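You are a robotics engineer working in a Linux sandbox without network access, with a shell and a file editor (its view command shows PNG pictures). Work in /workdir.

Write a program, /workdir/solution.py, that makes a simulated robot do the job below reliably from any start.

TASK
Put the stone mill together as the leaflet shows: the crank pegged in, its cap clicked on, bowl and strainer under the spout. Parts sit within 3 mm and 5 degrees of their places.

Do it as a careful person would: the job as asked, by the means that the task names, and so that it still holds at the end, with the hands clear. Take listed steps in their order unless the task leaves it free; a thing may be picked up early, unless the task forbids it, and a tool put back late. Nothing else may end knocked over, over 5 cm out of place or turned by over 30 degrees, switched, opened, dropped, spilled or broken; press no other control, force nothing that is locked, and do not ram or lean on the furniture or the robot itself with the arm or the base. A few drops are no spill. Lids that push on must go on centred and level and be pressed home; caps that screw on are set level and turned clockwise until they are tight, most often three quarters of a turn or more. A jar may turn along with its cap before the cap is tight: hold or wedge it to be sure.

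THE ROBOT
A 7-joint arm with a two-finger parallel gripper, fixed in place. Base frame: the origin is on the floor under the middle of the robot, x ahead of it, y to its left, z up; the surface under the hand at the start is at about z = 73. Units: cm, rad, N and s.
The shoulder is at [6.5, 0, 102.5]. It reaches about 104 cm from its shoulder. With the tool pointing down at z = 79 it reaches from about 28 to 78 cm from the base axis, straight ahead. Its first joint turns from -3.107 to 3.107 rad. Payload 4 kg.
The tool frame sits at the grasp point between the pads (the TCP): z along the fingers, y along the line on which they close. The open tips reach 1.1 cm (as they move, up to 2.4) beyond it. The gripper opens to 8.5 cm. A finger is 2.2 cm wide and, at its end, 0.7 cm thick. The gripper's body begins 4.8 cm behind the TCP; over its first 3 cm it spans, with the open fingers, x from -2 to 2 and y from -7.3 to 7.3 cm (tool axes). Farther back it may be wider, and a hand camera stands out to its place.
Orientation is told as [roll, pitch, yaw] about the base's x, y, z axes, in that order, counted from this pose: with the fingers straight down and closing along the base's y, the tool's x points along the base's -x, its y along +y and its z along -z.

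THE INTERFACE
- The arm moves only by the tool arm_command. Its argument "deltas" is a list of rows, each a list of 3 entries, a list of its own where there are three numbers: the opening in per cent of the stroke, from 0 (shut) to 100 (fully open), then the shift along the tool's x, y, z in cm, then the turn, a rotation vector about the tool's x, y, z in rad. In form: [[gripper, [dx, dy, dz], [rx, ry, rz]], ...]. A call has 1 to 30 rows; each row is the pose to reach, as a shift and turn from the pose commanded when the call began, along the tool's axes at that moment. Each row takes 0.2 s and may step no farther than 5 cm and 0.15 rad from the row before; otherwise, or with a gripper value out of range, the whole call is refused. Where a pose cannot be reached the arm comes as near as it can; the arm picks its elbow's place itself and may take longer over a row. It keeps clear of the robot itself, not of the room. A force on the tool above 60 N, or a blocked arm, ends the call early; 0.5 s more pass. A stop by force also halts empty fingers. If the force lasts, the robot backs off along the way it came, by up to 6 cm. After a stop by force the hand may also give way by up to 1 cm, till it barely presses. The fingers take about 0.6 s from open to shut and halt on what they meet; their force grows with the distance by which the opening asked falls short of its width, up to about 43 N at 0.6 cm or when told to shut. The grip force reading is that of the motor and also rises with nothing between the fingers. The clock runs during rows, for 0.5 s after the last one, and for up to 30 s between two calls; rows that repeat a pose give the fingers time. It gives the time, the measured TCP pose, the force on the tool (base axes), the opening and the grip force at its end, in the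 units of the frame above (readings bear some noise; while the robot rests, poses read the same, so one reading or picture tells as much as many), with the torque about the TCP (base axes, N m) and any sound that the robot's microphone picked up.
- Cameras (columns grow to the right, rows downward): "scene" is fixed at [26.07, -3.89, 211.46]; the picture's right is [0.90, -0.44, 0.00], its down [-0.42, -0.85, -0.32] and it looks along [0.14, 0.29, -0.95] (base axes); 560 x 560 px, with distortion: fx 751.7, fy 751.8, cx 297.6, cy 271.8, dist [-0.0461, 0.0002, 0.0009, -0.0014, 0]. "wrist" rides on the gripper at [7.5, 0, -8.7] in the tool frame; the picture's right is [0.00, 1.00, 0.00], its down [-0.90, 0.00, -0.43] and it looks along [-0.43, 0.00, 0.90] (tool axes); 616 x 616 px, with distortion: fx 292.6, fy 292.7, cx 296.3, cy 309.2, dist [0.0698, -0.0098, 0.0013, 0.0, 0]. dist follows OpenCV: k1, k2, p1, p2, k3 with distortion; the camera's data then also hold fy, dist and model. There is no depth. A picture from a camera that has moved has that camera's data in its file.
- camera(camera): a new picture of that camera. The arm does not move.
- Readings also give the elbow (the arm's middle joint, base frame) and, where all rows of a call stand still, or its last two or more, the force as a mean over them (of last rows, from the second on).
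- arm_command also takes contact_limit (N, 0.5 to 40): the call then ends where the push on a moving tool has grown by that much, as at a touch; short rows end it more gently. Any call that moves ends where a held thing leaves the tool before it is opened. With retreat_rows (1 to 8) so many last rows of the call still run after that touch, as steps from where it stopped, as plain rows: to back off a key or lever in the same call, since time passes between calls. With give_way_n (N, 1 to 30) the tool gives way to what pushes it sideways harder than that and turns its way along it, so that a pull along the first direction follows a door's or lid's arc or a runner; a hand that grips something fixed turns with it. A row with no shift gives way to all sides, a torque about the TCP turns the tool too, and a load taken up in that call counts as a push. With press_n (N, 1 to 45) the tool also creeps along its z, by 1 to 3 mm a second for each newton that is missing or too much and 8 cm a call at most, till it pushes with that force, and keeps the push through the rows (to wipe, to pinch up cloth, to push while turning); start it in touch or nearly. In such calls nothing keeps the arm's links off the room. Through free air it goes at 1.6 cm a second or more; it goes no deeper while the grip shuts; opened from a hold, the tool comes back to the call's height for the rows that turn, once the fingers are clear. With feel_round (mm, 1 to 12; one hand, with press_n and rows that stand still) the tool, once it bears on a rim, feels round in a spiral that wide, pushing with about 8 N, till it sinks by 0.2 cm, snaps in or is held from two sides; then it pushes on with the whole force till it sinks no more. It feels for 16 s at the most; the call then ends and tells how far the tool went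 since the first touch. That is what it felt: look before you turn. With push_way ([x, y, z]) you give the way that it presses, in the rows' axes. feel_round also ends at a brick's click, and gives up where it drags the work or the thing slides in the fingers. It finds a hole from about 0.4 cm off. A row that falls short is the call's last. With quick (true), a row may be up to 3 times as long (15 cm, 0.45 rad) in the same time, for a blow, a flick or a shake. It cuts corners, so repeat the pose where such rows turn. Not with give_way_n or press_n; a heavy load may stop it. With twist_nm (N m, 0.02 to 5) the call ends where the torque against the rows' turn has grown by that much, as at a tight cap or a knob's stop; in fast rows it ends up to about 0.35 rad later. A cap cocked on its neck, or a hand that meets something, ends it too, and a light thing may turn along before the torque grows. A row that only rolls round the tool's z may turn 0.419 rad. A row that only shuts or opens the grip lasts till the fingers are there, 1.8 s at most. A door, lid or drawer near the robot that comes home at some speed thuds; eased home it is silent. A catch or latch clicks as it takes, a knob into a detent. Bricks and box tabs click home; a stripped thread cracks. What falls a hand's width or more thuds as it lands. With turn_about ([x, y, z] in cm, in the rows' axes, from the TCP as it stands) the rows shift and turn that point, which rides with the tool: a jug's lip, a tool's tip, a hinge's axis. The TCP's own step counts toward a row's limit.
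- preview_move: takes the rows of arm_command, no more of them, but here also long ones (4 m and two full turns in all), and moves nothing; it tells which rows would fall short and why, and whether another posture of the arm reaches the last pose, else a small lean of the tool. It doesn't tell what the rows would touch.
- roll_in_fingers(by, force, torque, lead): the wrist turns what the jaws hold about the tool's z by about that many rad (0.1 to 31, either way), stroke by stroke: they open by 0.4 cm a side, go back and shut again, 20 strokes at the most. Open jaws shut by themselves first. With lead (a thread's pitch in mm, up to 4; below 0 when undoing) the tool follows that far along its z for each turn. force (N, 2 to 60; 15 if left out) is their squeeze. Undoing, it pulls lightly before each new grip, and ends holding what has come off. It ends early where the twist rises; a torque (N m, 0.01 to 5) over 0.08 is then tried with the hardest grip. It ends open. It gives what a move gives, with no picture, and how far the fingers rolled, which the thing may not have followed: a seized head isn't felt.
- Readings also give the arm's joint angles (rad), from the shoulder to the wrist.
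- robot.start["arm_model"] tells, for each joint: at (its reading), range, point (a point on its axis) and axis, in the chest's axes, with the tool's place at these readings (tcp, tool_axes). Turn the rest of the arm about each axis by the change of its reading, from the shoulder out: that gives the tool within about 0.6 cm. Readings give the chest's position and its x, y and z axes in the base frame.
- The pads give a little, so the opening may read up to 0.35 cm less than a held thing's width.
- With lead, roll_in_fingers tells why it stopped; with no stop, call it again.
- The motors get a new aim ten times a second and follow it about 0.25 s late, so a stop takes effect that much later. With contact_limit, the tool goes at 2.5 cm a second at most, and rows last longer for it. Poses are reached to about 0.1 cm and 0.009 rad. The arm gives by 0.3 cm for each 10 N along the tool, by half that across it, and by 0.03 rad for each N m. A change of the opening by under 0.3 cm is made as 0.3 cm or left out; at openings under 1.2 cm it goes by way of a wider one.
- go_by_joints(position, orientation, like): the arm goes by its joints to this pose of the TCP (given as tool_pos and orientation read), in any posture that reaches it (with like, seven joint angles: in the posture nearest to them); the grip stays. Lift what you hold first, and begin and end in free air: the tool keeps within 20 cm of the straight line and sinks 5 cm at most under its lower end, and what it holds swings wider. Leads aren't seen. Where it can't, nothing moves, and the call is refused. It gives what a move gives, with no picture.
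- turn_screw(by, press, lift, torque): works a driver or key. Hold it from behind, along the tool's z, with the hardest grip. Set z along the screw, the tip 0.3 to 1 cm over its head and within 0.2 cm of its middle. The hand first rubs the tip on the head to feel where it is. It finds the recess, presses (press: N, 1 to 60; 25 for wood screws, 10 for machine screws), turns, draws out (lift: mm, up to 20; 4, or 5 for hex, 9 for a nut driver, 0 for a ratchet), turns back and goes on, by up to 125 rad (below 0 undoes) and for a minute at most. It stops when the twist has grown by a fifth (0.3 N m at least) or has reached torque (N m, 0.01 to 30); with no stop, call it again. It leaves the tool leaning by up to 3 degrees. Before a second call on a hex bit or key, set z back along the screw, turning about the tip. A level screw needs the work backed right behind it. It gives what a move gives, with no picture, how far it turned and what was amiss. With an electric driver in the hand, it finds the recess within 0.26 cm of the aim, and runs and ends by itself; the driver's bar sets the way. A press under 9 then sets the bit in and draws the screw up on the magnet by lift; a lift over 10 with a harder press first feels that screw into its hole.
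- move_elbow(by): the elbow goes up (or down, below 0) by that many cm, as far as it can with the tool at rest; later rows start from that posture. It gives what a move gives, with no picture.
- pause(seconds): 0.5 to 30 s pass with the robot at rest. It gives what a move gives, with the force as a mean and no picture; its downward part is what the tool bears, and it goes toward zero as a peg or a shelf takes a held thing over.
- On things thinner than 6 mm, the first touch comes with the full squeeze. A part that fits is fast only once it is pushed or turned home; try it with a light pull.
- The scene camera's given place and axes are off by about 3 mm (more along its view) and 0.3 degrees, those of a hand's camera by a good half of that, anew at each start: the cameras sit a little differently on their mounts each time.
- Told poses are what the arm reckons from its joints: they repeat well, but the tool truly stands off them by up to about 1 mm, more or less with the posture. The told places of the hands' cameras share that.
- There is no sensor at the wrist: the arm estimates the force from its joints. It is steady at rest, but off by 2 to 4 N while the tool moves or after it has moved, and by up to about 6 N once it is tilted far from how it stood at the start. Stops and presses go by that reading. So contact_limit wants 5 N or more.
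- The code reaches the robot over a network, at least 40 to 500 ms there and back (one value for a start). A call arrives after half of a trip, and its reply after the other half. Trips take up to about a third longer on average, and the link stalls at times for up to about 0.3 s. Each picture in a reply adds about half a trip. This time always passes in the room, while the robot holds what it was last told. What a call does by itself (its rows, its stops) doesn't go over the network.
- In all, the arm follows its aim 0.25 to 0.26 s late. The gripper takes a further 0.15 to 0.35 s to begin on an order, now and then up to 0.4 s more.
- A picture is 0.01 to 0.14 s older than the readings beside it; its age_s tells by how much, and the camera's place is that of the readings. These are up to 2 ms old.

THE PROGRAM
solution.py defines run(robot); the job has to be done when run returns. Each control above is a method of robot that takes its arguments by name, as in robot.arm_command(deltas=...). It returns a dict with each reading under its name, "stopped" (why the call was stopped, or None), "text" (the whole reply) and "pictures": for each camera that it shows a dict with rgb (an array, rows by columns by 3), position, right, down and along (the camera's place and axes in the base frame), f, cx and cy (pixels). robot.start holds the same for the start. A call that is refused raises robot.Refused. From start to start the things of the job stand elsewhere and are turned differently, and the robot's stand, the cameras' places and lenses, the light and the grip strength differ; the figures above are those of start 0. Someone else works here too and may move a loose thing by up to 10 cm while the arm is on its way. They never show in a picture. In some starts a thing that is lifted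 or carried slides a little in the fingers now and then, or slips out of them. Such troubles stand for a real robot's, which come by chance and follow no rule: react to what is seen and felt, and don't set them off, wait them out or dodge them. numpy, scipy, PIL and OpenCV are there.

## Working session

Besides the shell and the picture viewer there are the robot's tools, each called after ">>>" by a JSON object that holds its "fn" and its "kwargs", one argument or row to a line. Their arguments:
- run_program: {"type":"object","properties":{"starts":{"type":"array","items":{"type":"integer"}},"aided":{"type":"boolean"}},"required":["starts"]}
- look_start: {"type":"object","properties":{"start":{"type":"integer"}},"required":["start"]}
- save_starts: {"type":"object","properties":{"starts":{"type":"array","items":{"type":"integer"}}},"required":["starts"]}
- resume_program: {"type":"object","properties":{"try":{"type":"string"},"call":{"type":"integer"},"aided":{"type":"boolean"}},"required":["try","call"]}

Start 0 reads:
time_s: 0.0
tool_pos: [3.51, 45.88, 101.65]
orientation: [0.0, 0.0, 0.0]
ft_force: [0.0, 0.0, 0.0]
ft_torque: [0.0, 0.0, 0.0]
grip_width: 8.53
gripper_force: 0.1
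joint angles: [1.602, 0.384, -0.028, 1.473, 0.01, 1.285, 1.51]
elbow: [6.02, 15.8, 141.5]
chest position: [0.01, 0.0, 102.48]
chest axes: [[1.0, 0.0004, 0.0], [-0.0004, 1.0, 0.0], [0.0, 0.0, 1.0]]
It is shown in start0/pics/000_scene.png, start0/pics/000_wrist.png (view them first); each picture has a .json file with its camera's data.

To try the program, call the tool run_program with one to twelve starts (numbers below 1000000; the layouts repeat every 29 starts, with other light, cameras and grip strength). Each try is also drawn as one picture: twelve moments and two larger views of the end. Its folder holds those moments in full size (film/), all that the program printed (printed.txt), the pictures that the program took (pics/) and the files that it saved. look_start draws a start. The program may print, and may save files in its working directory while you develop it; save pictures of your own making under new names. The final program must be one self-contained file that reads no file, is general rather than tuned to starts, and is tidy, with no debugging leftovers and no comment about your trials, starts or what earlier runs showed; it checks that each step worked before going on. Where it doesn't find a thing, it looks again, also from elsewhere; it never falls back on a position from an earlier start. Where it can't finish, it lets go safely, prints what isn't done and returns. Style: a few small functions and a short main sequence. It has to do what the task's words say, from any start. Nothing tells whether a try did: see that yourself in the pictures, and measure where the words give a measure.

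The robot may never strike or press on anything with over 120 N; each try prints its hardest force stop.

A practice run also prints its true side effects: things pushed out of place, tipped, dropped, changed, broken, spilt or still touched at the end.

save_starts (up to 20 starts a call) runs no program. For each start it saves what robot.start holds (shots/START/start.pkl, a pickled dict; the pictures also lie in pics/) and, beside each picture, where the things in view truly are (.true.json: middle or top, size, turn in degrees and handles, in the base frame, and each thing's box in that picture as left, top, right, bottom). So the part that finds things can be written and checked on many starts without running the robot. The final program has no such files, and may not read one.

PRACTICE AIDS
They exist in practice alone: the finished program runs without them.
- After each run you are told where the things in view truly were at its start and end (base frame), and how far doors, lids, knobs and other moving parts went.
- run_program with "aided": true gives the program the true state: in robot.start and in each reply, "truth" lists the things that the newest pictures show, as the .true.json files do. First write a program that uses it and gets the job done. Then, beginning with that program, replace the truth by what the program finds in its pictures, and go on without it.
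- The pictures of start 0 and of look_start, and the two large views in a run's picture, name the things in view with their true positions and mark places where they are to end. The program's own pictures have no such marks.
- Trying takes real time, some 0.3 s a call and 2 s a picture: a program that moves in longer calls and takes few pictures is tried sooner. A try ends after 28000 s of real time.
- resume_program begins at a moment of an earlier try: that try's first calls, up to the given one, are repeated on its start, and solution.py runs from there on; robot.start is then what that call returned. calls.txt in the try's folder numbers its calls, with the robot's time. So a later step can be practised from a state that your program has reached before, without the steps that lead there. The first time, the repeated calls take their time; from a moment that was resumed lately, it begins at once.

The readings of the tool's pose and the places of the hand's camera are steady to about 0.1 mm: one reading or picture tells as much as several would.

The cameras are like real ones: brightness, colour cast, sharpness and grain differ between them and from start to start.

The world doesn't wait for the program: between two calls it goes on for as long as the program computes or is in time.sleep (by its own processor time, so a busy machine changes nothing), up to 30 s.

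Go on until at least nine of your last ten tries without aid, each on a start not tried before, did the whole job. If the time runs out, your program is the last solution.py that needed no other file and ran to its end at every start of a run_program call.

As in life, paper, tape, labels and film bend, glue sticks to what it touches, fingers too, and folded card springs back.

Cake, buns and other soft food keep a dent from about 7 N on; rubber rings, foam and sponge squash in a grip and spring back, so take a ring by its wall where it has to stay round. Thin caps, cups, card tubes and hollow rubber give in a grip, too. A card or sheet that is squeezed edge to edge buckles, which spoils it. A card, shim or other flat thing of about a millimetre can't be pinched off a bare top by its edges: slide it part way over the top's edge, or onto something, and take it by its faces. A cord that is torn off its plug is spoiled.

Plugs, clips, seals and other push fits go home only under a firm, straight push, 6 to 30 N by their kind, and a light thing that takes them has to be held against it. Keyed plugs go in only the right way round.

```bash
cd /workdir; ls -laR . | head -50; cat start0/pics/*.json; nproc; free -g; python3 -c "import cv2, scipy, numpy; print(cv2.__version__, scipy.__version__, numpy.__version__)"; pip list 2>/dev/null
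```

```text
.:
total 16
drwxr-xr-x  4 agent agent 4096 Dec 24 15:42 .
drwxr-xr-x 22 root  root  4096 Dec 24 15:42 ..
drwxr-xr-x  2 agent agent 4096 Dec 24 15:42 pics
drwxr-xr-x  3 agent agent 4096 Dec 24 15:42 start0

./pics:
total 8
drwxr-xr-x 2 agent agent 4096 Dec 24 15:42 .
drwxr-xr-x 4 agent agent 4096 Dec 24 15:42 ..

./start0:
total 12
drwxr-xr-x 3 agent agent 4096 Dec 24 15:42 .
drwxr-xr-x 4 agent agent 4096 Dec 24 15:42 ..
drwxr-xr-x 2 agent agent 4096 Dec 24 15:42 pics

./start0/pics:
total 968
drwxr-xr-x 2 agent agent   4096 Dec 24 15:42 .
drwxr-xr-x 3 agent agent   4096 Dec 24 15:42 ..
-rw-r--r-- 1 agent agent    271 Jan  1  1970 000_scene.json
-rw-r--r-- 1 agent agent 439341 Jan  1  1970 000_scene.png
-rw-r--r-- 1 agent agent    268 Jan  1  1970 000_wrist.json
-rw-r--r-- 1 agent agent 531507 Jan  1  1970 000_wrist.png
{"position": [26.07, -3.89, 211.46], "right": [0.897, -0.4421, 0.0], "down": [-0.419, -0.85, -0.3193], "along": [0.1411, 0.2864, -0.9477], "f": 751.7, "cx": 297.6, "cy": 271.8, "fy": 751.8, "dist": [-0.0461, 0.0002, 0.0009, -0.0014, 0], "model": "radial", "age_s": 0.082}{"position": [-3.94, 45.83, 110.48], "right": [-0.0007, 1.0, 0.0005], "down": [0.9032, 0.0004, 0.4291], "along": [0.4291, 0.0008, -0.9032], "f": 292.6, "cx": 296.3, "cy": 309.2, "fy": 292.7, "dist": [0.0698, -0.0098, 0.0013, 0.0, 0], "model": "radial", "age_s": 0.037}2
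               total        used        free      shared  buff/cache   available
Mem:               3           0           3           0           0           3
Swap:              0           0           0
4.12.0 1.16.1 2.3.5
```

View /workdir/start0/pics/000_scene.png

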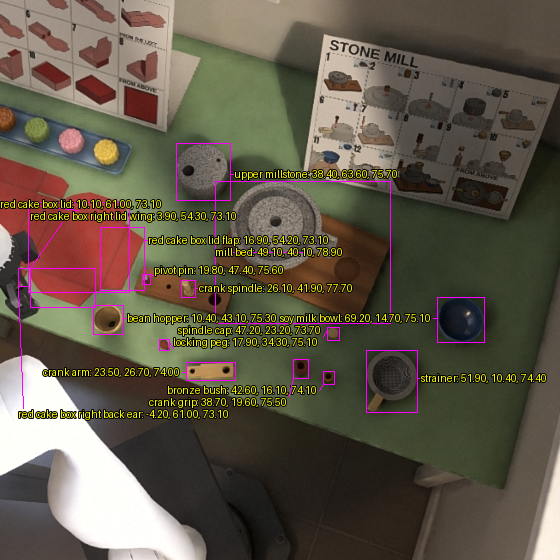

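View /workdir/start0/pics/000_wrist.png

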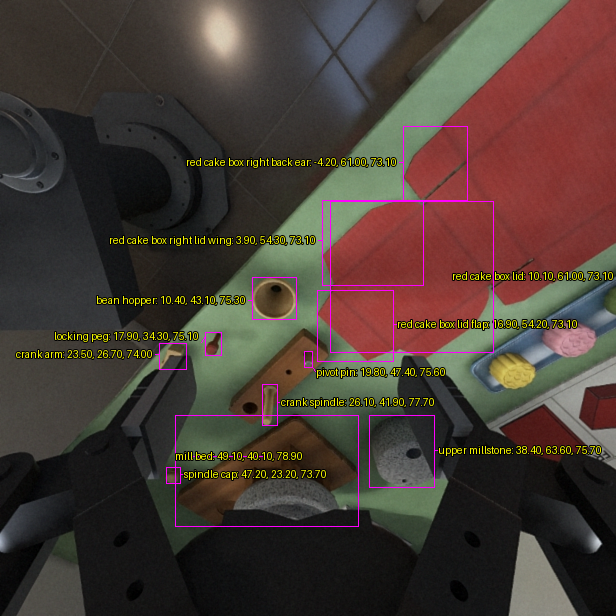

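>>> {"fn": "save_starts", "kwargs": {
  "starts": [0,1,2,3,4,5,6,7,8,9,10,11,12,13,14,15,16,17,18,19]
}}

```text
shots/0: start.pkl, pics/000_scene.true.json, pics/000_wrist.true.json
shots/1: start.pkl, pics/000_scene.true.json, pics/000_wrist.true.json
shots/2: start.pkl, pics/000_scene.true.json, pics/000_wrist.true.json
shots/3: start.pkl, pics/000_scene.true.json, pics/000_wrist.true.json
shots/4: start.pkl, pics/000_scene.true.json, pics/000_wrist.true.json
shots/5: start.pkl, pics/000_scene.true.json, pics/000_wrist.true.json
shots/6: start.pkl, pics/000_scene.true.json, pics/000_wrist.true.json
shots/7: start.pkl, pics/000_scene.true.json, pics/000_wrist.true.json
shots/8: start.pkl, pics/000_scene.true.json, pics/000_wrist.true.json
shots/9: start.pkl, pics/000_scene.true.json, pics/000_wrist.true.json
shots/10: start.pkl, pics/000_scene.true.json, pics/000_wrist.true.json
shots/11: start.pkl, pics/000_scene.true.json, pics/000_wrist.true.json
shots/12: start.pkl, pics/000_scene.true.json, pics/000_wrist.true.json
shots/13: start.pkl, pics/000_scene.true.json, pics/000_wrist.true.json
shots/14: start.pkl, pics/000_scene.true.json, pics/000_wrist.true.json
shots/15: start.pkl, pics/000_scene.true.json, pics/000_wrist.true.json
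shots/16: start.pkl, pics/000_scene.true.json, pics/000_wrist.true.json
shots/17: start.pkl, pics/000_scene.true.json, pics/000_wrist.true.json
shots/18: start.pkl, pics/000_scene.true.json, pics/000_wrist.true.json
shots/19: start.pkl, pics/000_scene.true.json, pics/000_wrist.true.json
```

```bash
cd /workdir; ls -R shots | head -30; cat shots/0/pics/*scene*.true.json; python3 -c "
import pickle
d=pickle.load(open('shots/0/start.pkl','rb'))
for k,v in d.items():
    if k!='pictures': print(k,':',v)
for k,v in d['pictures'].items(): print(k,{a:(b if a!='rgb' else b.shape) for a,b in v.items()})
"
```

```text
shots:
0
1
10
11
12
13
14
15
16
17
18
19
2
3
4
5
6
7
8
9

shots/0:
pics
start.pkl

shots/0/pics:
000_scene.json
000_scene.png
000_scene.true.json
{"time_s": 0.0, "things": [{"name": "mill bed", "centre": [49.1, 40.1, 78.9], "size": [30.0, 17.6, 11.8], "yaw": -49.0, "tilt": 0, "foot_top_z": [73.0, 84.8], "box": [215, 181, 390, 323]}, {"name": "bronze bush", "centre": [42.6, 16.1, 74.1], "size": [2.0, 2.0, 2.2], "yaw": 60.0, "tilt": 0, "foot_top_z": [73.0, 75.2], "box": [323, 371, 334, 384]}, {"name": "pivot pin", "centre": [19.8, 47.4, 75.6], "size": [1.0, 1.0, 4.4], "yaw": -42.0, "tilt": 0, "foot_top_z": [73.4, 77.8], "box": [142, 274, 150, 284]}, {"name": "upper millstone", "centre": [38.4, 63.6, 75.7], "size": [10.0, 10.0, 5.4], "yaw": 175.0, "tilt": 0, "foot_top_z": [73.0, 78.4], "box": [176, 143, 230, 200]}, {"name": "crank arm", "centre": [23.5, 26.7, 74.0], "size": [8.8, 2.6, 1.9], "yaw": 156.0, "tilt": 0, "foot_top_z": [73.0, 74.9], "box": [186, 362, 235, 380]}, {"name": "locking peg", "centre": [17.9, 34.3, 75.1], "size": [1.6, 1.6, 4.3], "yaw": 3.0, "tilt": 0, "foot_top_z": [73.0, 77.3], "box": [159, 339, 169, 350]}, {"name": "crank spindle", "centre": [26.1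, 41.9, 77.7], "size": [2.0, 2.0, 8.1], "yaw": -42.0, "tilt": 0, "foot_top_z": [73.6, 81.7], "box": [181, 280, 195, 297]}, {"name": "crank grip", "centre": [38.7, 19.6, 75.5], "size": [2.6, 2.6, 5.0], "yaw": -168.0, "tilt": 0, "foot_top_z": [73.0, 78.0], "box": [293, 359, 308, 378]}, {"name": "bean hopper", "centre": [10.4, 43.1, 75.3], "size": [5.4, 5.4, 4.6], "yaw": -134.0, "tilt": 0, "foot_top_z": [73.0, 77.6], "box": [93, 305, 123, 334]}, {"name": "soy milk bowl", "centre": [69.2, 14.7, 75.1], "size": [8.8, 8.8, 4.2], "yaw": -1.0, "tilt": 0, "foot_top_z": [73.0, 77.2], "box": [437, 297, 484, 342]}, {"name": "strainer", "centre": [51.9, 10.4, 74.4], "size": [12.2, 9.2, 2.9], "yaw": -148.0, "tilt": 0, "foot_top_z": [73.0, 75.9], "box": [366, 350, 417, 412]}, {"name": "spindle cap", "centre": [47.2, 23.2, 73.7], "size": [2.2, 2.2, 1.5], "yaw": 10.0, "tilt": 0, "foot_top_z": [73.0, 74.5], "box": [327, 327, 339, 340]}, {"name": "red cake box right lid wing", "centre": [3.9, 54.3, 73.1], "handles": [[3.7, 52.5, 73.1]], "moves": "turns", "axis": [-0.71, 0.71, 0.0], "pivot": [5.0, 55.9, 73.1], "now": 0.0, "shut_open": [90.0, 0.0], "box": [30, 268, 95, 307]}, {"name": "red cake box lid flap", "centre": [16.9, 54.2, 73.1], "handles": [[17.9, 53.3, 73.1]], "moves": "turns", "axis": [-0.71, -0.71, 0.0], "pivot": [15.5, 55.6, 73.1], "now": 0.0, "shut_open": [90.0, 0.0], "box": [100, 227, 144, 290]}, {"name": "red cake box lid", "centre": [10.1, 61.0, 73.1], "moves": "turns", "axis": [-0.71, -0.71, 0.0], "pivot": [4.7, 66.4, 73.1], "now": 0.0, "shut_open": [90.0, 0.0], "box": [28, 202, 129, 292]}, {"name": "red cake box right back ear", "centre": [-4.2, 61.0, 73.1], "handles": [[-2.4, 59.8, 73.1]], "moves": "turns", "axis": [-0.71, -0.71, 0.0], "pivot": [-6.2, 62.9, 73.1], "now":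 0.0, "shut_open": [90.0, 0.0], "box": [18, 268, 28, 286]}]}stopped : None
text : time_s: 0.0
tool_pos: [3.51, 45.88, 101.65]
orientation: [0.0, 0.0, 0.0]
ft_force: [0.0, 0.0, 0.0]
ft_torque: [0.0, 0.0, 0.0]
grip_width: 8.53
gripper_force: 0.1
joint angles: [1.602, 0.384, -0.028, 1.473, 0.01, 1.285, 1.51]
elbow: [6.02, 15.8, 141.5]
chest position: [0.01, 0.0, 102.48]
chest axes: [[1.0, 0.0004, 0.0], [-0.0004, 1.0, 0.0], [0.0, 0.0, 1.0]]
time_s : 0.0
tool_pos : [3.51, 45.88, 101.65]
orientation : [0.0, 0.0, 0.0]
ft_force : [0.0, 0.0, 0.0]
ft_torque : [0.0, 0.0, 0.0]
grip_width : 8.53
gripper_force : 0.1
joint angles : [1.602, 0.384, -0.028, 1.473, 0.01, 1.285, 1.51]
elbow : [6.02, 15.8, 141.5]
chest position : [0.01, 0.0, 102.48]
chest axes : [[1.0, 0.0004, 0.0], [-0.0004, 1.0, 0.0], [0.0, 0.0, 1.0]]
arm_model : {'at': [1.60256, 0.38485, -0.0281, 1.47288, 0.011, 1.28369, 1.51023], 'range': [[-3.05433, 3.05433], [-2.19911, 2.19911], [-3.05433, 3.05433], [0.03491, 2.53073], [-3.05433, 3.05433], [-2.04204, 2.04204], [-3.05433, 3.05433]], 'point': [[6.0, 0.0, -12.84], [6.54, 0.02, 0.0], [6.92, 7.93, 19.5], [6.04, 15.79, 39.01], [4.18, 35.7, 33.12], [3.55, 45.84, 30.12], [3.53, 45.85, 13.38]], 'axis': [[0.0, 0.0, 1.0], [-0.9995, -0.0317, 0.0], [0.0119, -0.3752, -0.9269], [-0.9983, -0.0578, 0.0106], [0.0584, -0.9574, 0.2828], [-0.9981, -0.0609, 0.0], [0.0001, -0.0003, 1.0]], 'slides': [False, False, False, False, False, False, False], 'tcp': [3.53, 45.85, -0.83], 'tool_axes': [[-1.0, -0.0004, 0.0001], [-0.0004, 1.0, 0.0003], [-0.0001, 0.0003, -1.0]]}
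scene {'position': array([ 26.07,  -3.89, 211.46]), 'right': array([ 0.897 , -0.4421,  0.    ]), 'down': array([-0.419 , -0.85  , -0.3193]), 'along': array([ 0.1411,  0.2864, -0.9477]), 'f': 751.7, 'cx': 297.6, 'cy': 271.8, 'fy': 751.8, 'dist': array([-0.0461,  0.0002,  0.0009, -0.0014,  0.    ]), 'model': 'radial', 'age_s': 0.082, 'rgb': (560, 560, 3)}
wrist {'position': array([ -3.94,  45.83, 110.48]), 'right': array([-7.e-04,  1.e+00,  5.e-04]), 'down': array([9.032e-01, 4.000e-04, 4.291e-01]), 'along': array([ 4.291e-01,  8.000e-04, -9.032e-01]), 'f': 292.6, 'cx': 296.3, 'cy': 309.2, 'fy': 292.7, 'dist': array([ 0.0698, -0.0098,  0.0013,  0.    ,  0.    ]), 'model': 'radial', 'age_s': 0.037, 'rgb': (616, 616, 3)}
```

```bash
cd /workdir; python3 -c "
import pickle,cv2,numpy as np
ims=[]
for s in range(12):
    d=pickle.load(open(f'shots/{s}/start.pkl','rb'))
    ims.append(d['pictures']['scene']['rgb'][:,:,::-1])
    print(s,d['tool_pos'],d['orientation'],d['joint angles'],d['pictures']['scene']['position'])
for k in range(2):
  cv2.imwrite(f'pics/m{k}.png',np.vstack([np.hstack(ims[6*k:6*k+3]),np.hstack(ims[6*k+3:6*k+6])]))
im=ims[0][20:230,295:560]
cv2.imwrite('pics/leaf.png',cv2.resize(im,None,fx=5,fy=5,interpolation=cv2.INTER_CUBIC))
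"
```

```text
0 [3.51, 45.88, 101.65] [0.0, 0.0, 0.0] [1.602, 0.384, -0.028, 1.473, 0.01, 1.285, 1.51] [ 26.07  -3.89 211.46]
1 [45.18, 8.42, 108.81] [0.0, 0.0, 0.005] [-0.564, 0.417, -1.168, 1.456, 0.384, 1.518, 2.555] [ -4.86  65.38 162.01]
2 [42.56, -24.31, 106.31] [0.0, 0.0, 0.0] [-0.281, 0.319, 0.438, 1.44, -0.134, 1.412, -2.421] [ 11.45  42.61 161.66]
3 [5.97, 37.15, 111.92] [0.002, 0.0, 0.0] [1.562, 0.136, -0.007, 1.475, 0.002, 1.529, 1.574] [ 55.35 -26.29 167.05]
4 [43.84, 13.85, 107.08] [0.0, 0.0, 0.002] [-0.401, 0.414, -1.114, 1.497, 0.37, 1.461, 2.424] [-27.69  45.16 136.43]
5 [46.02, 0.78, 110.5] [0.0, -0.002, 0.0] [-0.826, 0.599, -1.531, 1.408, 0.604, 1.681, 2.522] [-23.52  38.22 144.44]
6 [33.75, 31.23, 108.09] [0.0, 0.0, 0.002] [0.782, 0.257, -0.08, 1.447, 0.021, 1.438, 2.281] [-31.03  72.46 177.61]
7 [41.65, 19.51, 106.23] [0.0, 0.0, 0.002] [0.045, 0.291, -0.611, 1.518, 0.169, 1.384, 2.475] [-19.23  48.83 157.99]
8 [45.84, -3.89, 110.73] [0.0, -0.001, 0.0] [-2.398, -0.649, -1.452, 1.401, -0.66, 1.775, -2.321] [-26.85  84.07 158.6 ]
9 [45.16, 13.15, 102.87] [0.0, 0.0, 0.0] [-0.332, 0.419, -0.949, 1.574, 0.347, 1.328, 2.478] [-60.87  58.49 155.4 ]
10 [29.94, 37.72, 106.78] [0.0, 0.0, 0.002] [1.025, 0.328, 0.033, 1.389, -0.012, 1.424, 2.152] [ 59.16 -25.95 163.32]
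11 [42.2, 19.74, 110.74] [0.0, 0.0, 0.0] [0.162, 0.269, -0.457, 1.377, 0.119, 1.524, 2.531] [-21.39  38.18 161.92]
```

View /workdir/pics/m0.png

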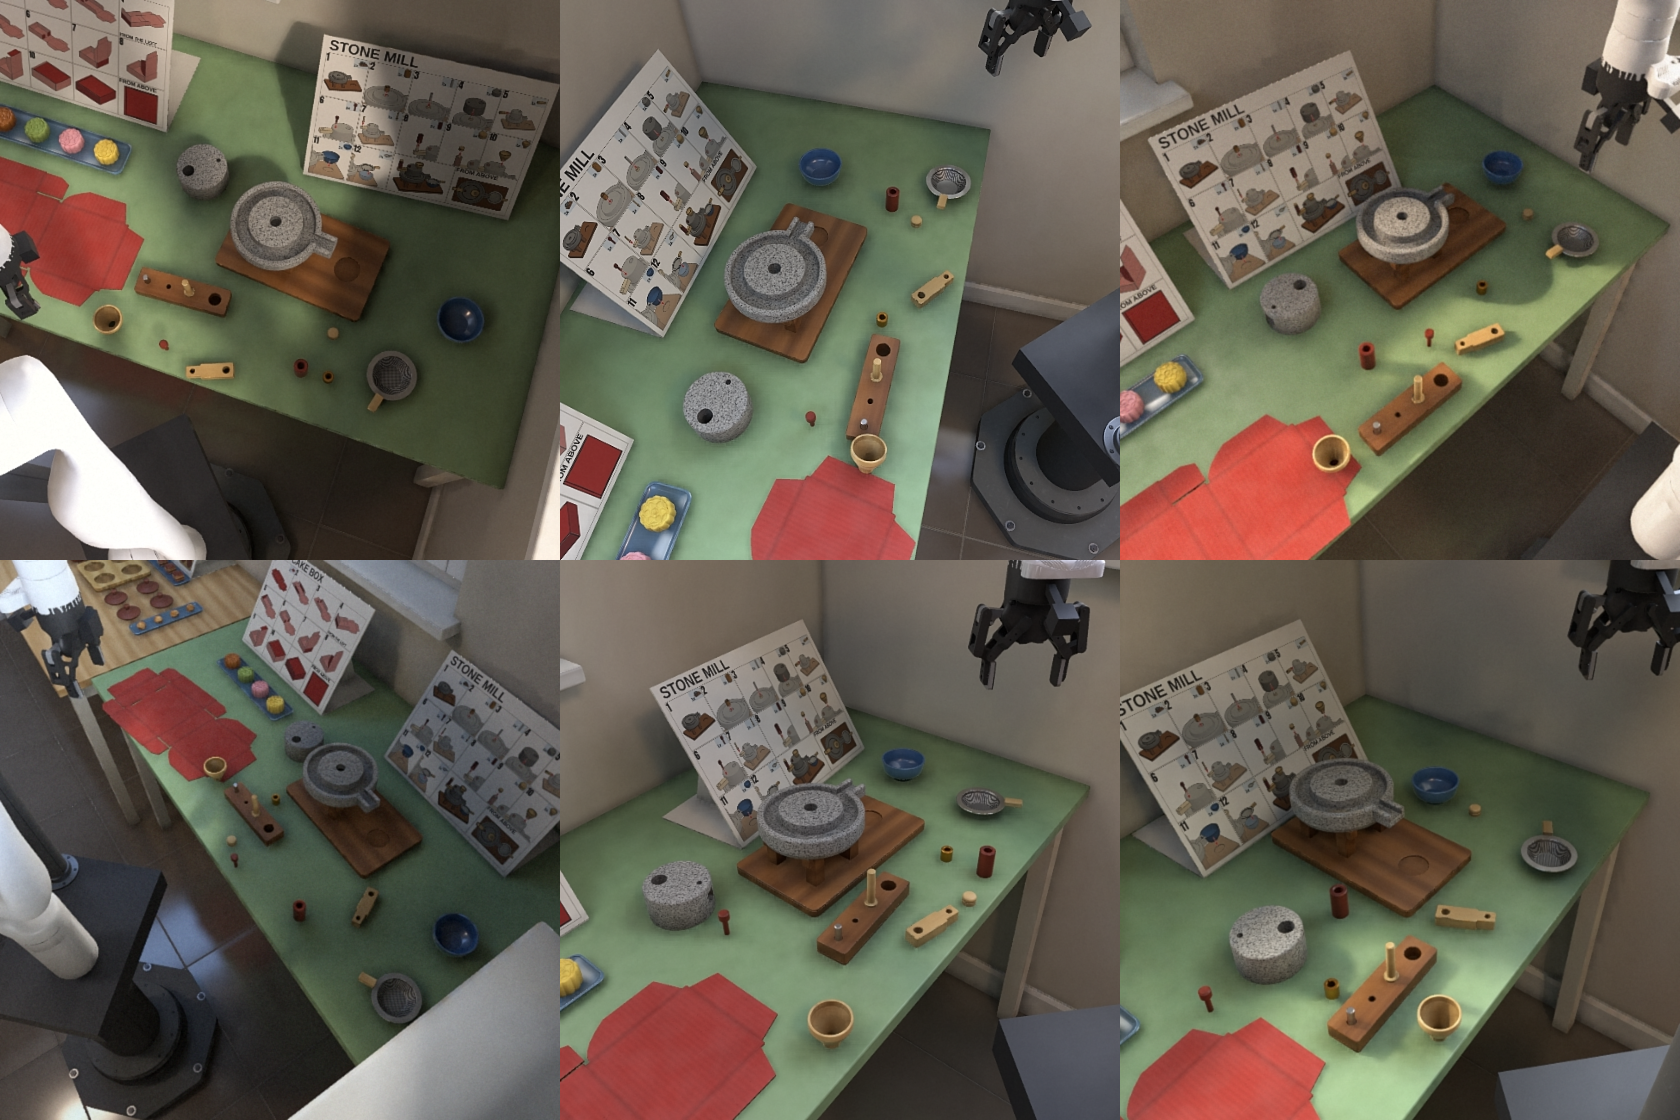

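View /workdir/pics/m1.png

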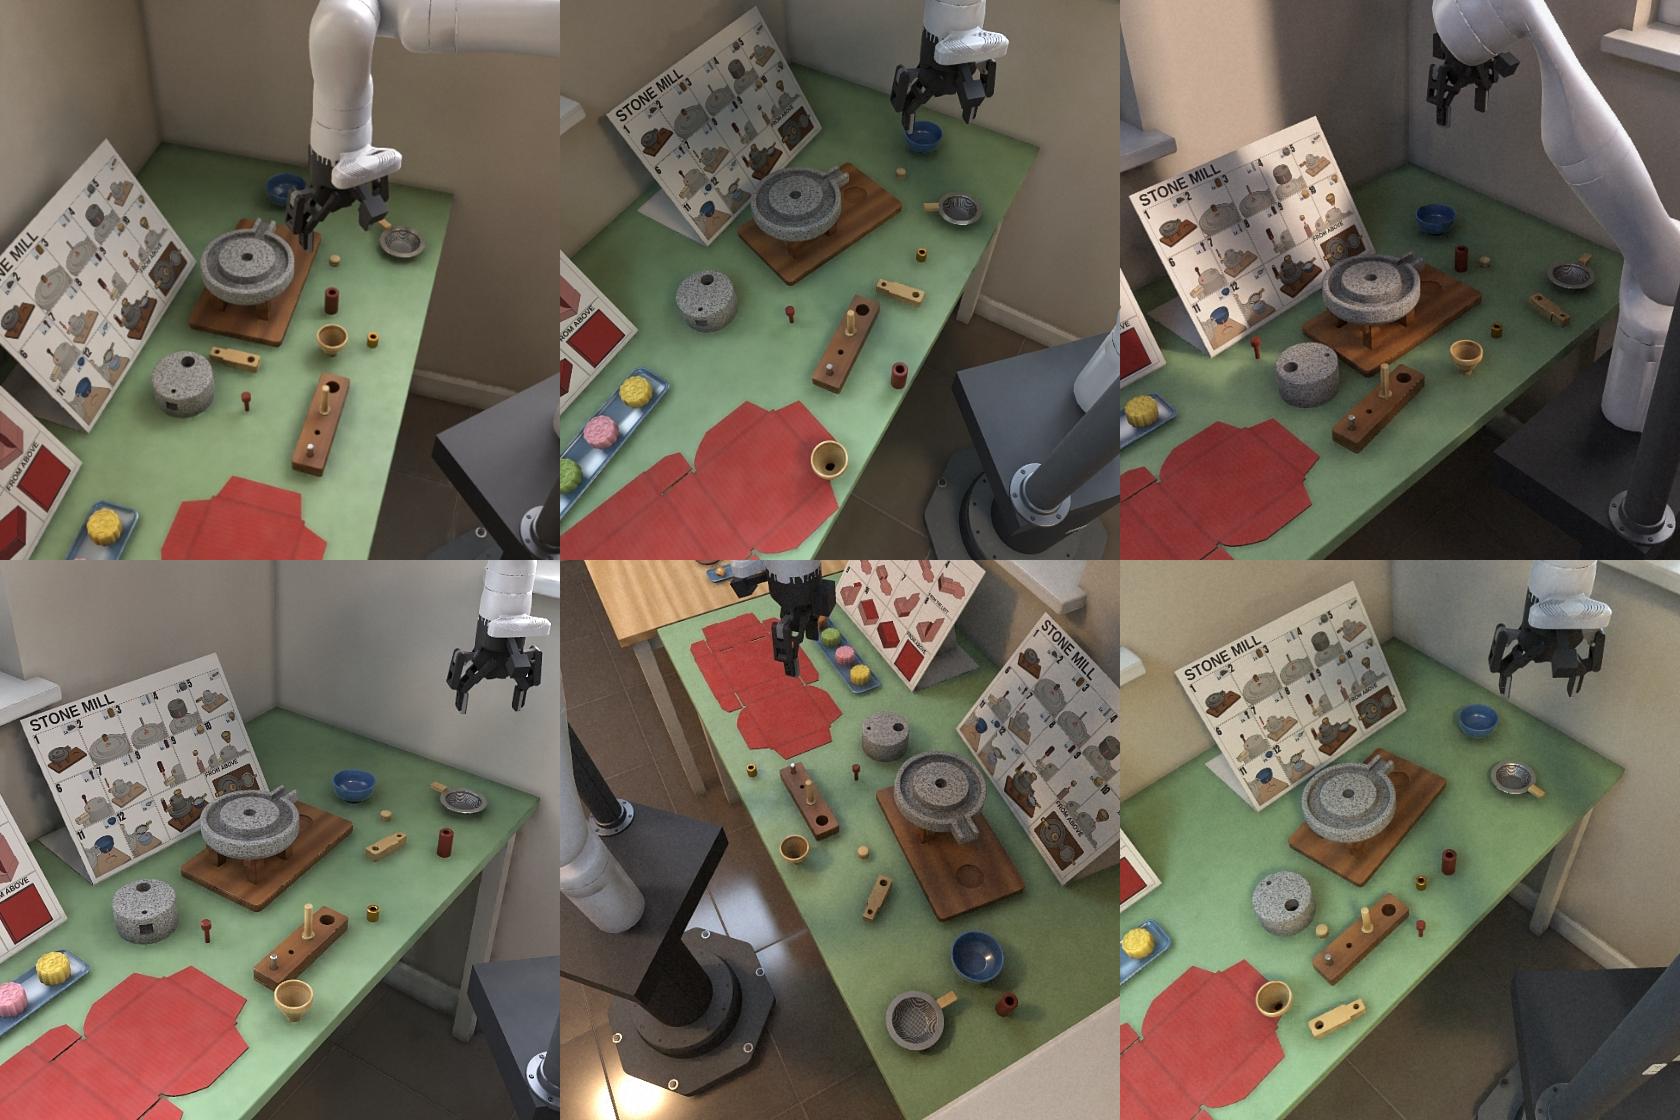

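>>> {"fn": "save_starts", "kwargs": {
  "starts": [20,21,22,23,24,25,26,27,28]
}}

```text
shots/20: start.pkl, pics/000_scene.true.json, pics/000_wrist.true.json
shots/21: start.pkl, pics/000_scene.true.json, pics/000_wrist.true.json
shots/22: start.pkl, pics/000_scene.true.json, pics/000_wrist.true.json
shots/23: start.pkl, pics/000_scene.true.json, pics/000_wrist.true.json
shots/24: start.pkl, pics/000_scene.true.json, pics/000_wrist.true.json
shots/25: start.pkl, pics/000_scene.true.json, pics/000_wrist.true.json
shots/26: start.pkl, pics/000_scene.true.json, pics/000_wrist.true.json
shots/27: start.pkl, pics/000_scene.true.json, pics/000_wrist.true.json
shots/28: start.pkl, pics/000_scene.true.json, pics/000_wrist.true.json
```

```bash
cd /workdir; python3 -c "
import json,pickle,numpy as np
names=['mill bed','bronze bush','pivot pin','upper millstone','crank arm','locking peg','crank spindle','crank grip','bean hopper','soy milk bowl','strainer','spindle cap']
others=set()
for s in range(29):
    T={}
    for c in ['scene','wrist']:
        for t in json.load(open(f'shots/{s}/pics/000_{c}.true.json'))['things']: T[t['name']]=t
    others|=set(T)-set(names)
    print(s,' | '.join(n.split()[-1]+' %.0f,%.0f,%.1f y%.0f t%s'%(*T[n]['centre'],T[n]['yaw'],T[n]['tilt']) if n in T else n+' MISSING' for n in names))
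print(others)
"
```

```text
0 bed 49,40,78.9 y-49 t0 | bush 43,16,74.1 y60 t0 | pin 20,47,75.6 y-42 t0 | millstone 38,64,75.7 y175 t0 | arm 24,27,74.0 y156 t0 | peg 18,34,75.1 y3 t0 | spindle 26,42,77.7 y-42 t0 | grip 39,20,75.5 y-168 t0 | hopper 10,43,75.3 y-134 t0 | bowl 69,15,75.1 y-1 t0 | strainer 52,10,74.4 y-148 t0 | cap 47,23,73.7 y10 t0
1 bed 49,48,78.9 y-52 t0 | bush 33,39,74.1 y-51 t0 | pin 18,52,75.6 y-45 t0 | millstone 32,70,75.7 y122 t0 | arm 34,27,74.0 y-81 t0 | peg 23,58,75.1 y165 t0 | spindle 24,46,77.7 y-45 t0 | grip 54,23,75.5 y59 t0 | hopper 14,54,75.5 y120 t25 | bowl 69,31,75.1 y-83 t0 | strainer 52,12,74.4 y132 t0 | cap 48,21,73.7 y-135 t0
2 bed 69,-14,78.9 y-91 t0 | bush 53,-13,74.1 y74 t0 | pin 45,20,75.6 y-92 t0 | millstone 73,15,75.7 y-82 t0 | arm 46,-4,74.0 y71 t0 | peg 51,2,75.1 y-27 t0 | spindle 44,12,77.7 y-92 t0 | grip 56,12,75.5 y-118 t0 | hopper 46,28,75.6 y-145 t0 | bowl 72,-40,75.1 y-68 t0 | strainer 48,-34,74.4 y85 t0 | cap 60,-35,73.7 y-134 t0
3 bed 55,44,78.9 y-45 t0 | bush 36,45,74.1 y-17 t0 | pin 27,45,75.6 y-43 t0 | millstone 40,64,75.7 y-125 t0 | arm 60,21,74.0 y-109 t0 | peg 32,26,75.1 y-125 t0 | spindle 33,39,77.7 y-43 t0 | grip 47,17,75.5 y-42 t0 | hopper 21,50,75.6 y-80 t0 | bowl 78,17,75.1 y31 t0 | strainer 67,4,74.4 y159 t0 | cap 29,32,73.7 y118 t0
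4 bed 55,38,78.9 y-46 t0 | bush 50,20,74.1 y58 t0 | pin 32,40,75.6 y-41 t0 | millstone 43,63,75.7 y76 t0 | arm 34,26,74.0 y-59 t0 | peg 37,56,75.1 y170 t0 | spindle 38,34,77.7 y-41 t0 | grip 45,14,75.5 y138 t0 | hopper 17,42,75.3 y-23 t0 | bowl 78,22,75.1 y58 t0 | strainer 63,8,74.4 y-111 t0 | cap 39,19,73.7 y-110 t0
5 bed 60,32,78.9 y-137 t0 | bush 32,40,74.1 y12 t0 | pin 25,38,75.6 y-44 t0 | millstone 40,48,75.7 y-85 t0 | arm 42,20,74.0 y-108 t0 | peg 32,56,75.1 y167 t0 | spindle 32,32,77.7 y-44 t0 | grip 47,38,75.5 y-153 t0 | hopper 23,27,75.3 y26 t0 | bowl 74,18,75.1 y125 t0 | strainer 54,3,74.4 y-15 t0 | cap 68,12,73.7 y42 t0
6 bed 62,31,78.9 y-44 t0 | bush 38,20,74.1 y60 t0 | pin 22,41,75.6 y-45 t0 | millstone 44,54,75.7 y-44 t0 | arm 46,43,74.0 y46 t0 | peg 36,46,75.1 y155 t0 | spindle 28,35,77.7 y-45 t0 | grip 48,22,75.5 y-84 t0 | hopper 40,27,75.3 y100 t0 | bowl 81,15,75.1 y-88 t0 | strainer 58,1,74.4 y7 t0 | cap 59,15,73.7 y-113 t0
7 bed 56,36,78.9 y-63 t0 | bush 41,19,74.1 y-52 t0 | pin 21,42,75.6 y-39 t0 | millstone 40,60,75.7 y-17 t0 | arm 34,26,74.0 y53 t0 | peg 34,46,75.1 y19 t0 | spindle 28,37,77.7 y-39 t0 | grip 18,31,75.5 y121 t0 | hopper 7,46,75.6 y-60 t0 | bowl 72,8,75.1 y138 t0 | strainer 51,9,74.4 y76 t0 | cap 65,16,73.7 y-101 t0
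8 bed 50,8,78.9 y-90 t0 | bush 34,-1,74.1 y-6 t0 | pin 34,33,75.6 y-81 t0 | millstone 48,31,75.7 y72 t0 | arm 30,-12,74.0 y169 t0 | peg 59,32,75.1 y64 t0 | spindle 35,25,77.7 y-81 t0 | grip 52,-12,75.5 y-7 t0 | hopper 32,10,75.3 y21 t0 | bowl 65,-20,75.1 y-17 t0 | strainer 33,-25,74.4 y-83 t0 | cap 49,-17,73.7 y67 t0
9 bed 50,49,78.9 y-43 t0 | bush 30,34,74.1 y48 t0 | pin 18,52,75.6 y-45 t0 | millstone 33,70,75.7 y3 t0 | arm 48,28,74.0 y-57 t0 | peg 28,61,75.1 y-85 t0 | spindle 24,46,77.7 y-45 t0 | grip 45,17,75.5 y-169 t0 | hopper 11,50,75.3 y-145 t0 | bowl 66,30,75.1 y-163 t0 | strainer 61,10,74.4 y38 t0 | cap 58,25,73.7 y-161 t0
10 bed 59,32,78.9 y-51 t0 | bush 16,36,74.1 y169 t0 | pin 25,37,75.6 y-45 t0 | millstone 41,52,75.7 y20 t0 | arm 49,16,74.0 y-96 t0 | peg 38,41,75.1 y89 t0 | spindle 31,31,77.7 y-45 t0 | grip 74,3,75.5 y136 t0 | hopper 32,20,75.3 y162 t0 | bowl 68,9,75.1 y-42 t0 | strainer 62,-2,74.4 y46 t0 | cap 44,24,73.7 y-135 t0
11 bed 51,46,78.9 y-35 t0 | bush 34,36,74.1 y-29 t0 | pin 18,52,75.6 y-45 t0 | millstone 29,60,75.7 y-135 t0 | arm 10,50,74.0 y-63 t0 | peg 24,37,75.1 y131 t0 | spindle 24,46,77.7 y-45 t0 | grip 37,31,75.5 y77 t0 | hopper 12,59,75.6 y-38 t0 | bowl 74,22,75.1 y-8 t0 | strainer 57,16,74.4 y-138 t0 | cap 25,53,73.7 y135 t0
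12 bed 47,39,78.9 y47 t0 | bush 49,4,74.1 y-126 t0 | pin 15,35,75.6 y-31 t0 | millstone 34,54,75.7 y-104 t0 | arm 31,14,74.0 y127 t0 | peg 20,22,75.1 y-140 t0 | spindle 22,31,77.7 y-31 t0 | grip 38,19,75.5 y116 t0 | hopper 47,13,75.3 y4 t0 | bowl 61,27,75.1 y-29 t0 | strainer 66,4,74.4 y-102 t0 | cap 75,26,73.7 y179 t0
13 bed 55,30,78.9 y-49 t0 | bush 38,21,74.1 y-6 t0 | pin 21,34,75.6 y-43 t0 | millstone 44,53,75.7 y-102 t0 | arm 42,17,74.0 y-145 t0 | peg 28,44,75.1 y-101 t0 | spindle 27,28,77.7 y-43 t0 | grip 14,31,75.5 y-155 t0 | hopper 30,18,75.3 y73 t0 | bowl 71,2,75.1 y-41 t0 | strainer 52,1,74.4 y66 t0 | cap 30,35,73.7 y73 t0
14 bed 49,38,78.9 y-43 t0 | bush 42,22,74.1 y178 t0 | pin 27,36,75.6 y-42 t0 | millstone 32,56,75.7 y-121 t0 | arm 41,12,74.0 y-100 t0 | peg 25,28,75.1 y166 t0 | spindle 33,30,77.7 y-42 t0 | grip 45,1,75.5 y46 t0 | hopper 22,21,75.3 y-148 t0 | bowl 71,6,75.1 y-52 t0 | strainer 56,-1,74.4 y58 t0 | cap 18,34,73.7 y-137 t0
15 bed 49,38,78.9 y-51 t0 | bush 17,35,74.1 y137 t0 | pin 22,43,75.6 y-49 t0 | millstone 37,65,75.7 y168 t0 | arm 35,25,74.0 y-176 t0 | peg 28,45,75.1 y-46 t0 | spindle 27,36,77.7 y-49 t0 | grip 41,13,75.5 y121 t0 | hopper 6,47,75.6 y165 t0 | bowl 72,17,75.1 y-65 t0 | strainer 61,8,74.4 y-48 t0 | cap 31,53,73.7 y57 t0
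16 bed 45,37,78.9 y-35 t0 | bush 35,19,74.1 y-44 t0 | pin 12,45,75.6 y-48 t0 | millstone 28,55,75.7 y36 t0 | arm 28,28,74.0 y-158 t0 | peg 27,66,75.1 y35 t0 | spindle 18,38,77.7 y-48 t0 | grip 29,18,75.5 y-88 t0 | hopper 17,47,75.3 y43 t0 | bowl 58,9,75.1 y-30 t0 | strainer 48,0,74.4 y-48 t0 | cap 42,18,73.7 y-55 t0
17 bed 48,42,78.9 y-53 t0 | bush 8,43,74.1 y-71 t0 | pin 14,49,75.6 y-58 t0 | millstone 25,57,75.7 y-108 t0 | arm 40,27,74.0 y-51 t0 | peg 38,65,75.1 y133 t0 | spindle 18,42,77.7 y-58 t0 | grip 36,21,75.5 y-27 t0 | hopper 30,35,75.3 y-71 t0 | bowl 69,27,75.1 y-79 t0 | strainer 55,9,74.4 y-63 t0 | cap 59,21,73.7 y-150 t0
18 bed 43,51,78.9 y-56 t0 | bush 25,46,74.1 y-151 t0 | pin 11,52,75.6 y-45 t0 | millstone 27,70,75.7 y-62 t0 | arm 38,31,74.0 y160 t0 | peg 11,46,75.1 y-32 t0 | spindle 17,46,77.7 y-45 t0 | grip 58,27,75.5 y-44 t0 | hopper 14,38,75.3 y-108 t0 | bowl 68,33,75.1 y108 t0 | strainer 49,16,74.4 y80 t0 | cap 27,33,73.7 y150 t0
19 bed 58,42,78.9 y-44 t0 | bush 50,27,74.1 y119 t0 | pin 21,51,75.6 y-45 t0 | millstone 34,66,75.7 y-38 t0 | arm 29,34,74.0 y-53 t0 | peg 39,33,75.1 y166 t0 | spindle 27,45,77.7 y-45 t0 | grip 37,46,75.5 y159 t0 | hopper 40,21,75.3 y38 t0 | bowl 77,27,75.1 y23 t0 | strainer 52,14,74.4 y49 t0 | cap 37,54,73.7 y-106 t0
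20 bed 44,41,78.9 y-45 t0 | bush 48,54,74.1 y160 t0 | pin 15,48,75.6 y-45 t0 | millstone 32,63,75.7 y175 t0 | arm 10,44,74.0 y-45 t0 | peg 6,41,75.1 y-66 t0 | spindle 21,42,77.7 y-45 t0 | grip 16,37,75.5 y-170 t0 | hopper 29,35,75.3 y179 t0 | bowl 64,10,75.1 y-98 t0 | strainer 35,22,74.4 y-171 t0 | cap 50,11,73.7 y-35 t0
21 bed 56,42,78.9 y-68 t0 | bush 37,32,74.1 y119 t0 | pin 23,46,75.6 y-41 t0 | millstone 43,68,75.7 y-53 t0 | arm 33,29,74.0 y-45 t0 | peg 38,18,75.1 y39 t0 | spindle 30,41,77.7 y-41 t0 | grip 41,24,75.5 y-53 t0 | hopper 17,53,75.6 y-144 t0 | bowl 77,16,75.1 y63 t0 | strainer 49,16,74.4 y116 t0 | cap 43,29,73.7 y179 t0
22 bed 56,45,78.9 y-43 t0 | bush 45,64,74.1 y-28 t0 | pin 27,44,75.6 y-71 t0 | millstone 35,58,75.7 y47 t0 | arm 43,28,74.0 y-67 t0 | peg 29,51,75.1 y176 t0 | spindle 29,36,77.7 y-71 t0 | grip 43,17,75.5 y1 t0 | hopper 15,46,75.3 y159 t0 | bowl 77,19,75.1 y-131 t0 | strainer 58,16,74.4 y-40 t0 | cap 53,25,73.7 y56 t0
23 bed 50,44,78.9 y-48 t0 | bush 27,58,74.1 y90 t0 | pin 16,46,75.6 y-44 t0 | millstone 33,67,75.7 y-169 t0 | arm 16,36,74.0 y-50 t0 | peg 33,33,75.1 y59 t0 | spindle 22,40,77.7 y-44 t0 | grip 22,64,75.5 y-126 t0 | hopper 25,37,76.5 y-44 t0 | bowl 66,20,75.1 y149 t0 | strainer 50,15,74.4 y-134 t0 | cap 31,55,73.7 y-46 t0
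24 bed 50,42,78.9 y55 t0 | bush 38,26,74.1 y-1 t0 | pin 18,44,75.6 y-45 t0 | millstone 37,64,75.7 y66 t0 | arm 21,32,74.0 y128 t0 | peg 27,48,75.1 y105 t0 | spindle 24,38,77.7 y-45 t0 | grip 32,24,75.5 y88 t0 | hopper 20,60,75.6 y-125 t0 | bowl 78,21,75.1 y-12 t0 | strainer 65,10,74.4 y92 t0 | cap 54,23,73.7 y83 t0
25 bed 52,38,78.9 y-49 t0 | bush 51,18,74.1 y-133 t0 | pin 28,40,75.6 y-45 t0 | millstone 36,58,75.7 y45 t0 | arm 25,29,74.0 y-49 t0 | peg 44,26,75.1 y178 t0 | spindle 34,35,77.7 y-45 t0 | grip 18,36,75.5 y124 t0 | hopper 34,16,75.3 y40 t0 | bowl 75,22,75.1 y139 t0 | strainer 65,12,74.4 y85 t0 | cap 48,10,73.7 y-107 t0
26 bed 52,36,78.9 y-135 t0 | bush 34,47,74.1 y-75 t0 | pin 19,42,75.6 y-47 t0 | millstone 40,64,75.7 y-37 t0 | arm 38,51,74.0 y-54 t0 | peg 16,36,75.1 y-148 t0 | spindle 25,35,77.7 y-47 t0 | grip 31,40,75.5 y35 t0 | hopper 8,42,75.6 y60 t0 | bowl 66,22,75.1 y-141 t0 | strainer 54,10,74.4 y56 t0 | cap 20,31,73.7 y-69 t0
27 bed 56,45,78.9 y-44 t0 | bush 38,29,74.1 y-4 t0 | pin 32,46,75.6 y-41 t0 | millstone 37,61,75.7 y124 t0 | arm 26,51,74.0 y40 t0 | peg 52,22,75.1 y177 t0 | spindle 38,41,77.7 y-41 t0 | grip 20,43,75.5 y-160 t0 | hopper 25,35,75.3 y26 t0 | bowl 73,25,75.1 y73 t0 | strainer 63,5,74.4 y-45 t0 | cap 46,30,73.7 y164 t0
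28 bed 53,34,78.9 y-34 t0 | bush 32,45,74.1 y16 t0 | pin 21,33,75.6 y-31 t0 | millstone 43,60,75.7 y124 t0 | arm 37,19,74.0 y-164 t0 | peg 28,50,75.1 y-45 t0 | spindle 28,29,77.7 y-31 t0 | grip 47,18,75.5 y-145 t0 | hopper 16,38,75.3 y-134 t0 | bowl 72,18,75.1 y105 t0 | strainer 61,-3,74.4 y-22 t0 | cap 53,8,73.7 y166 t0
{'red cake box right lid wing', 'mill leaflet', 'red cake box lid flap', 'peg block', 'red cake box right back ear', 'red cake box lid'}
```

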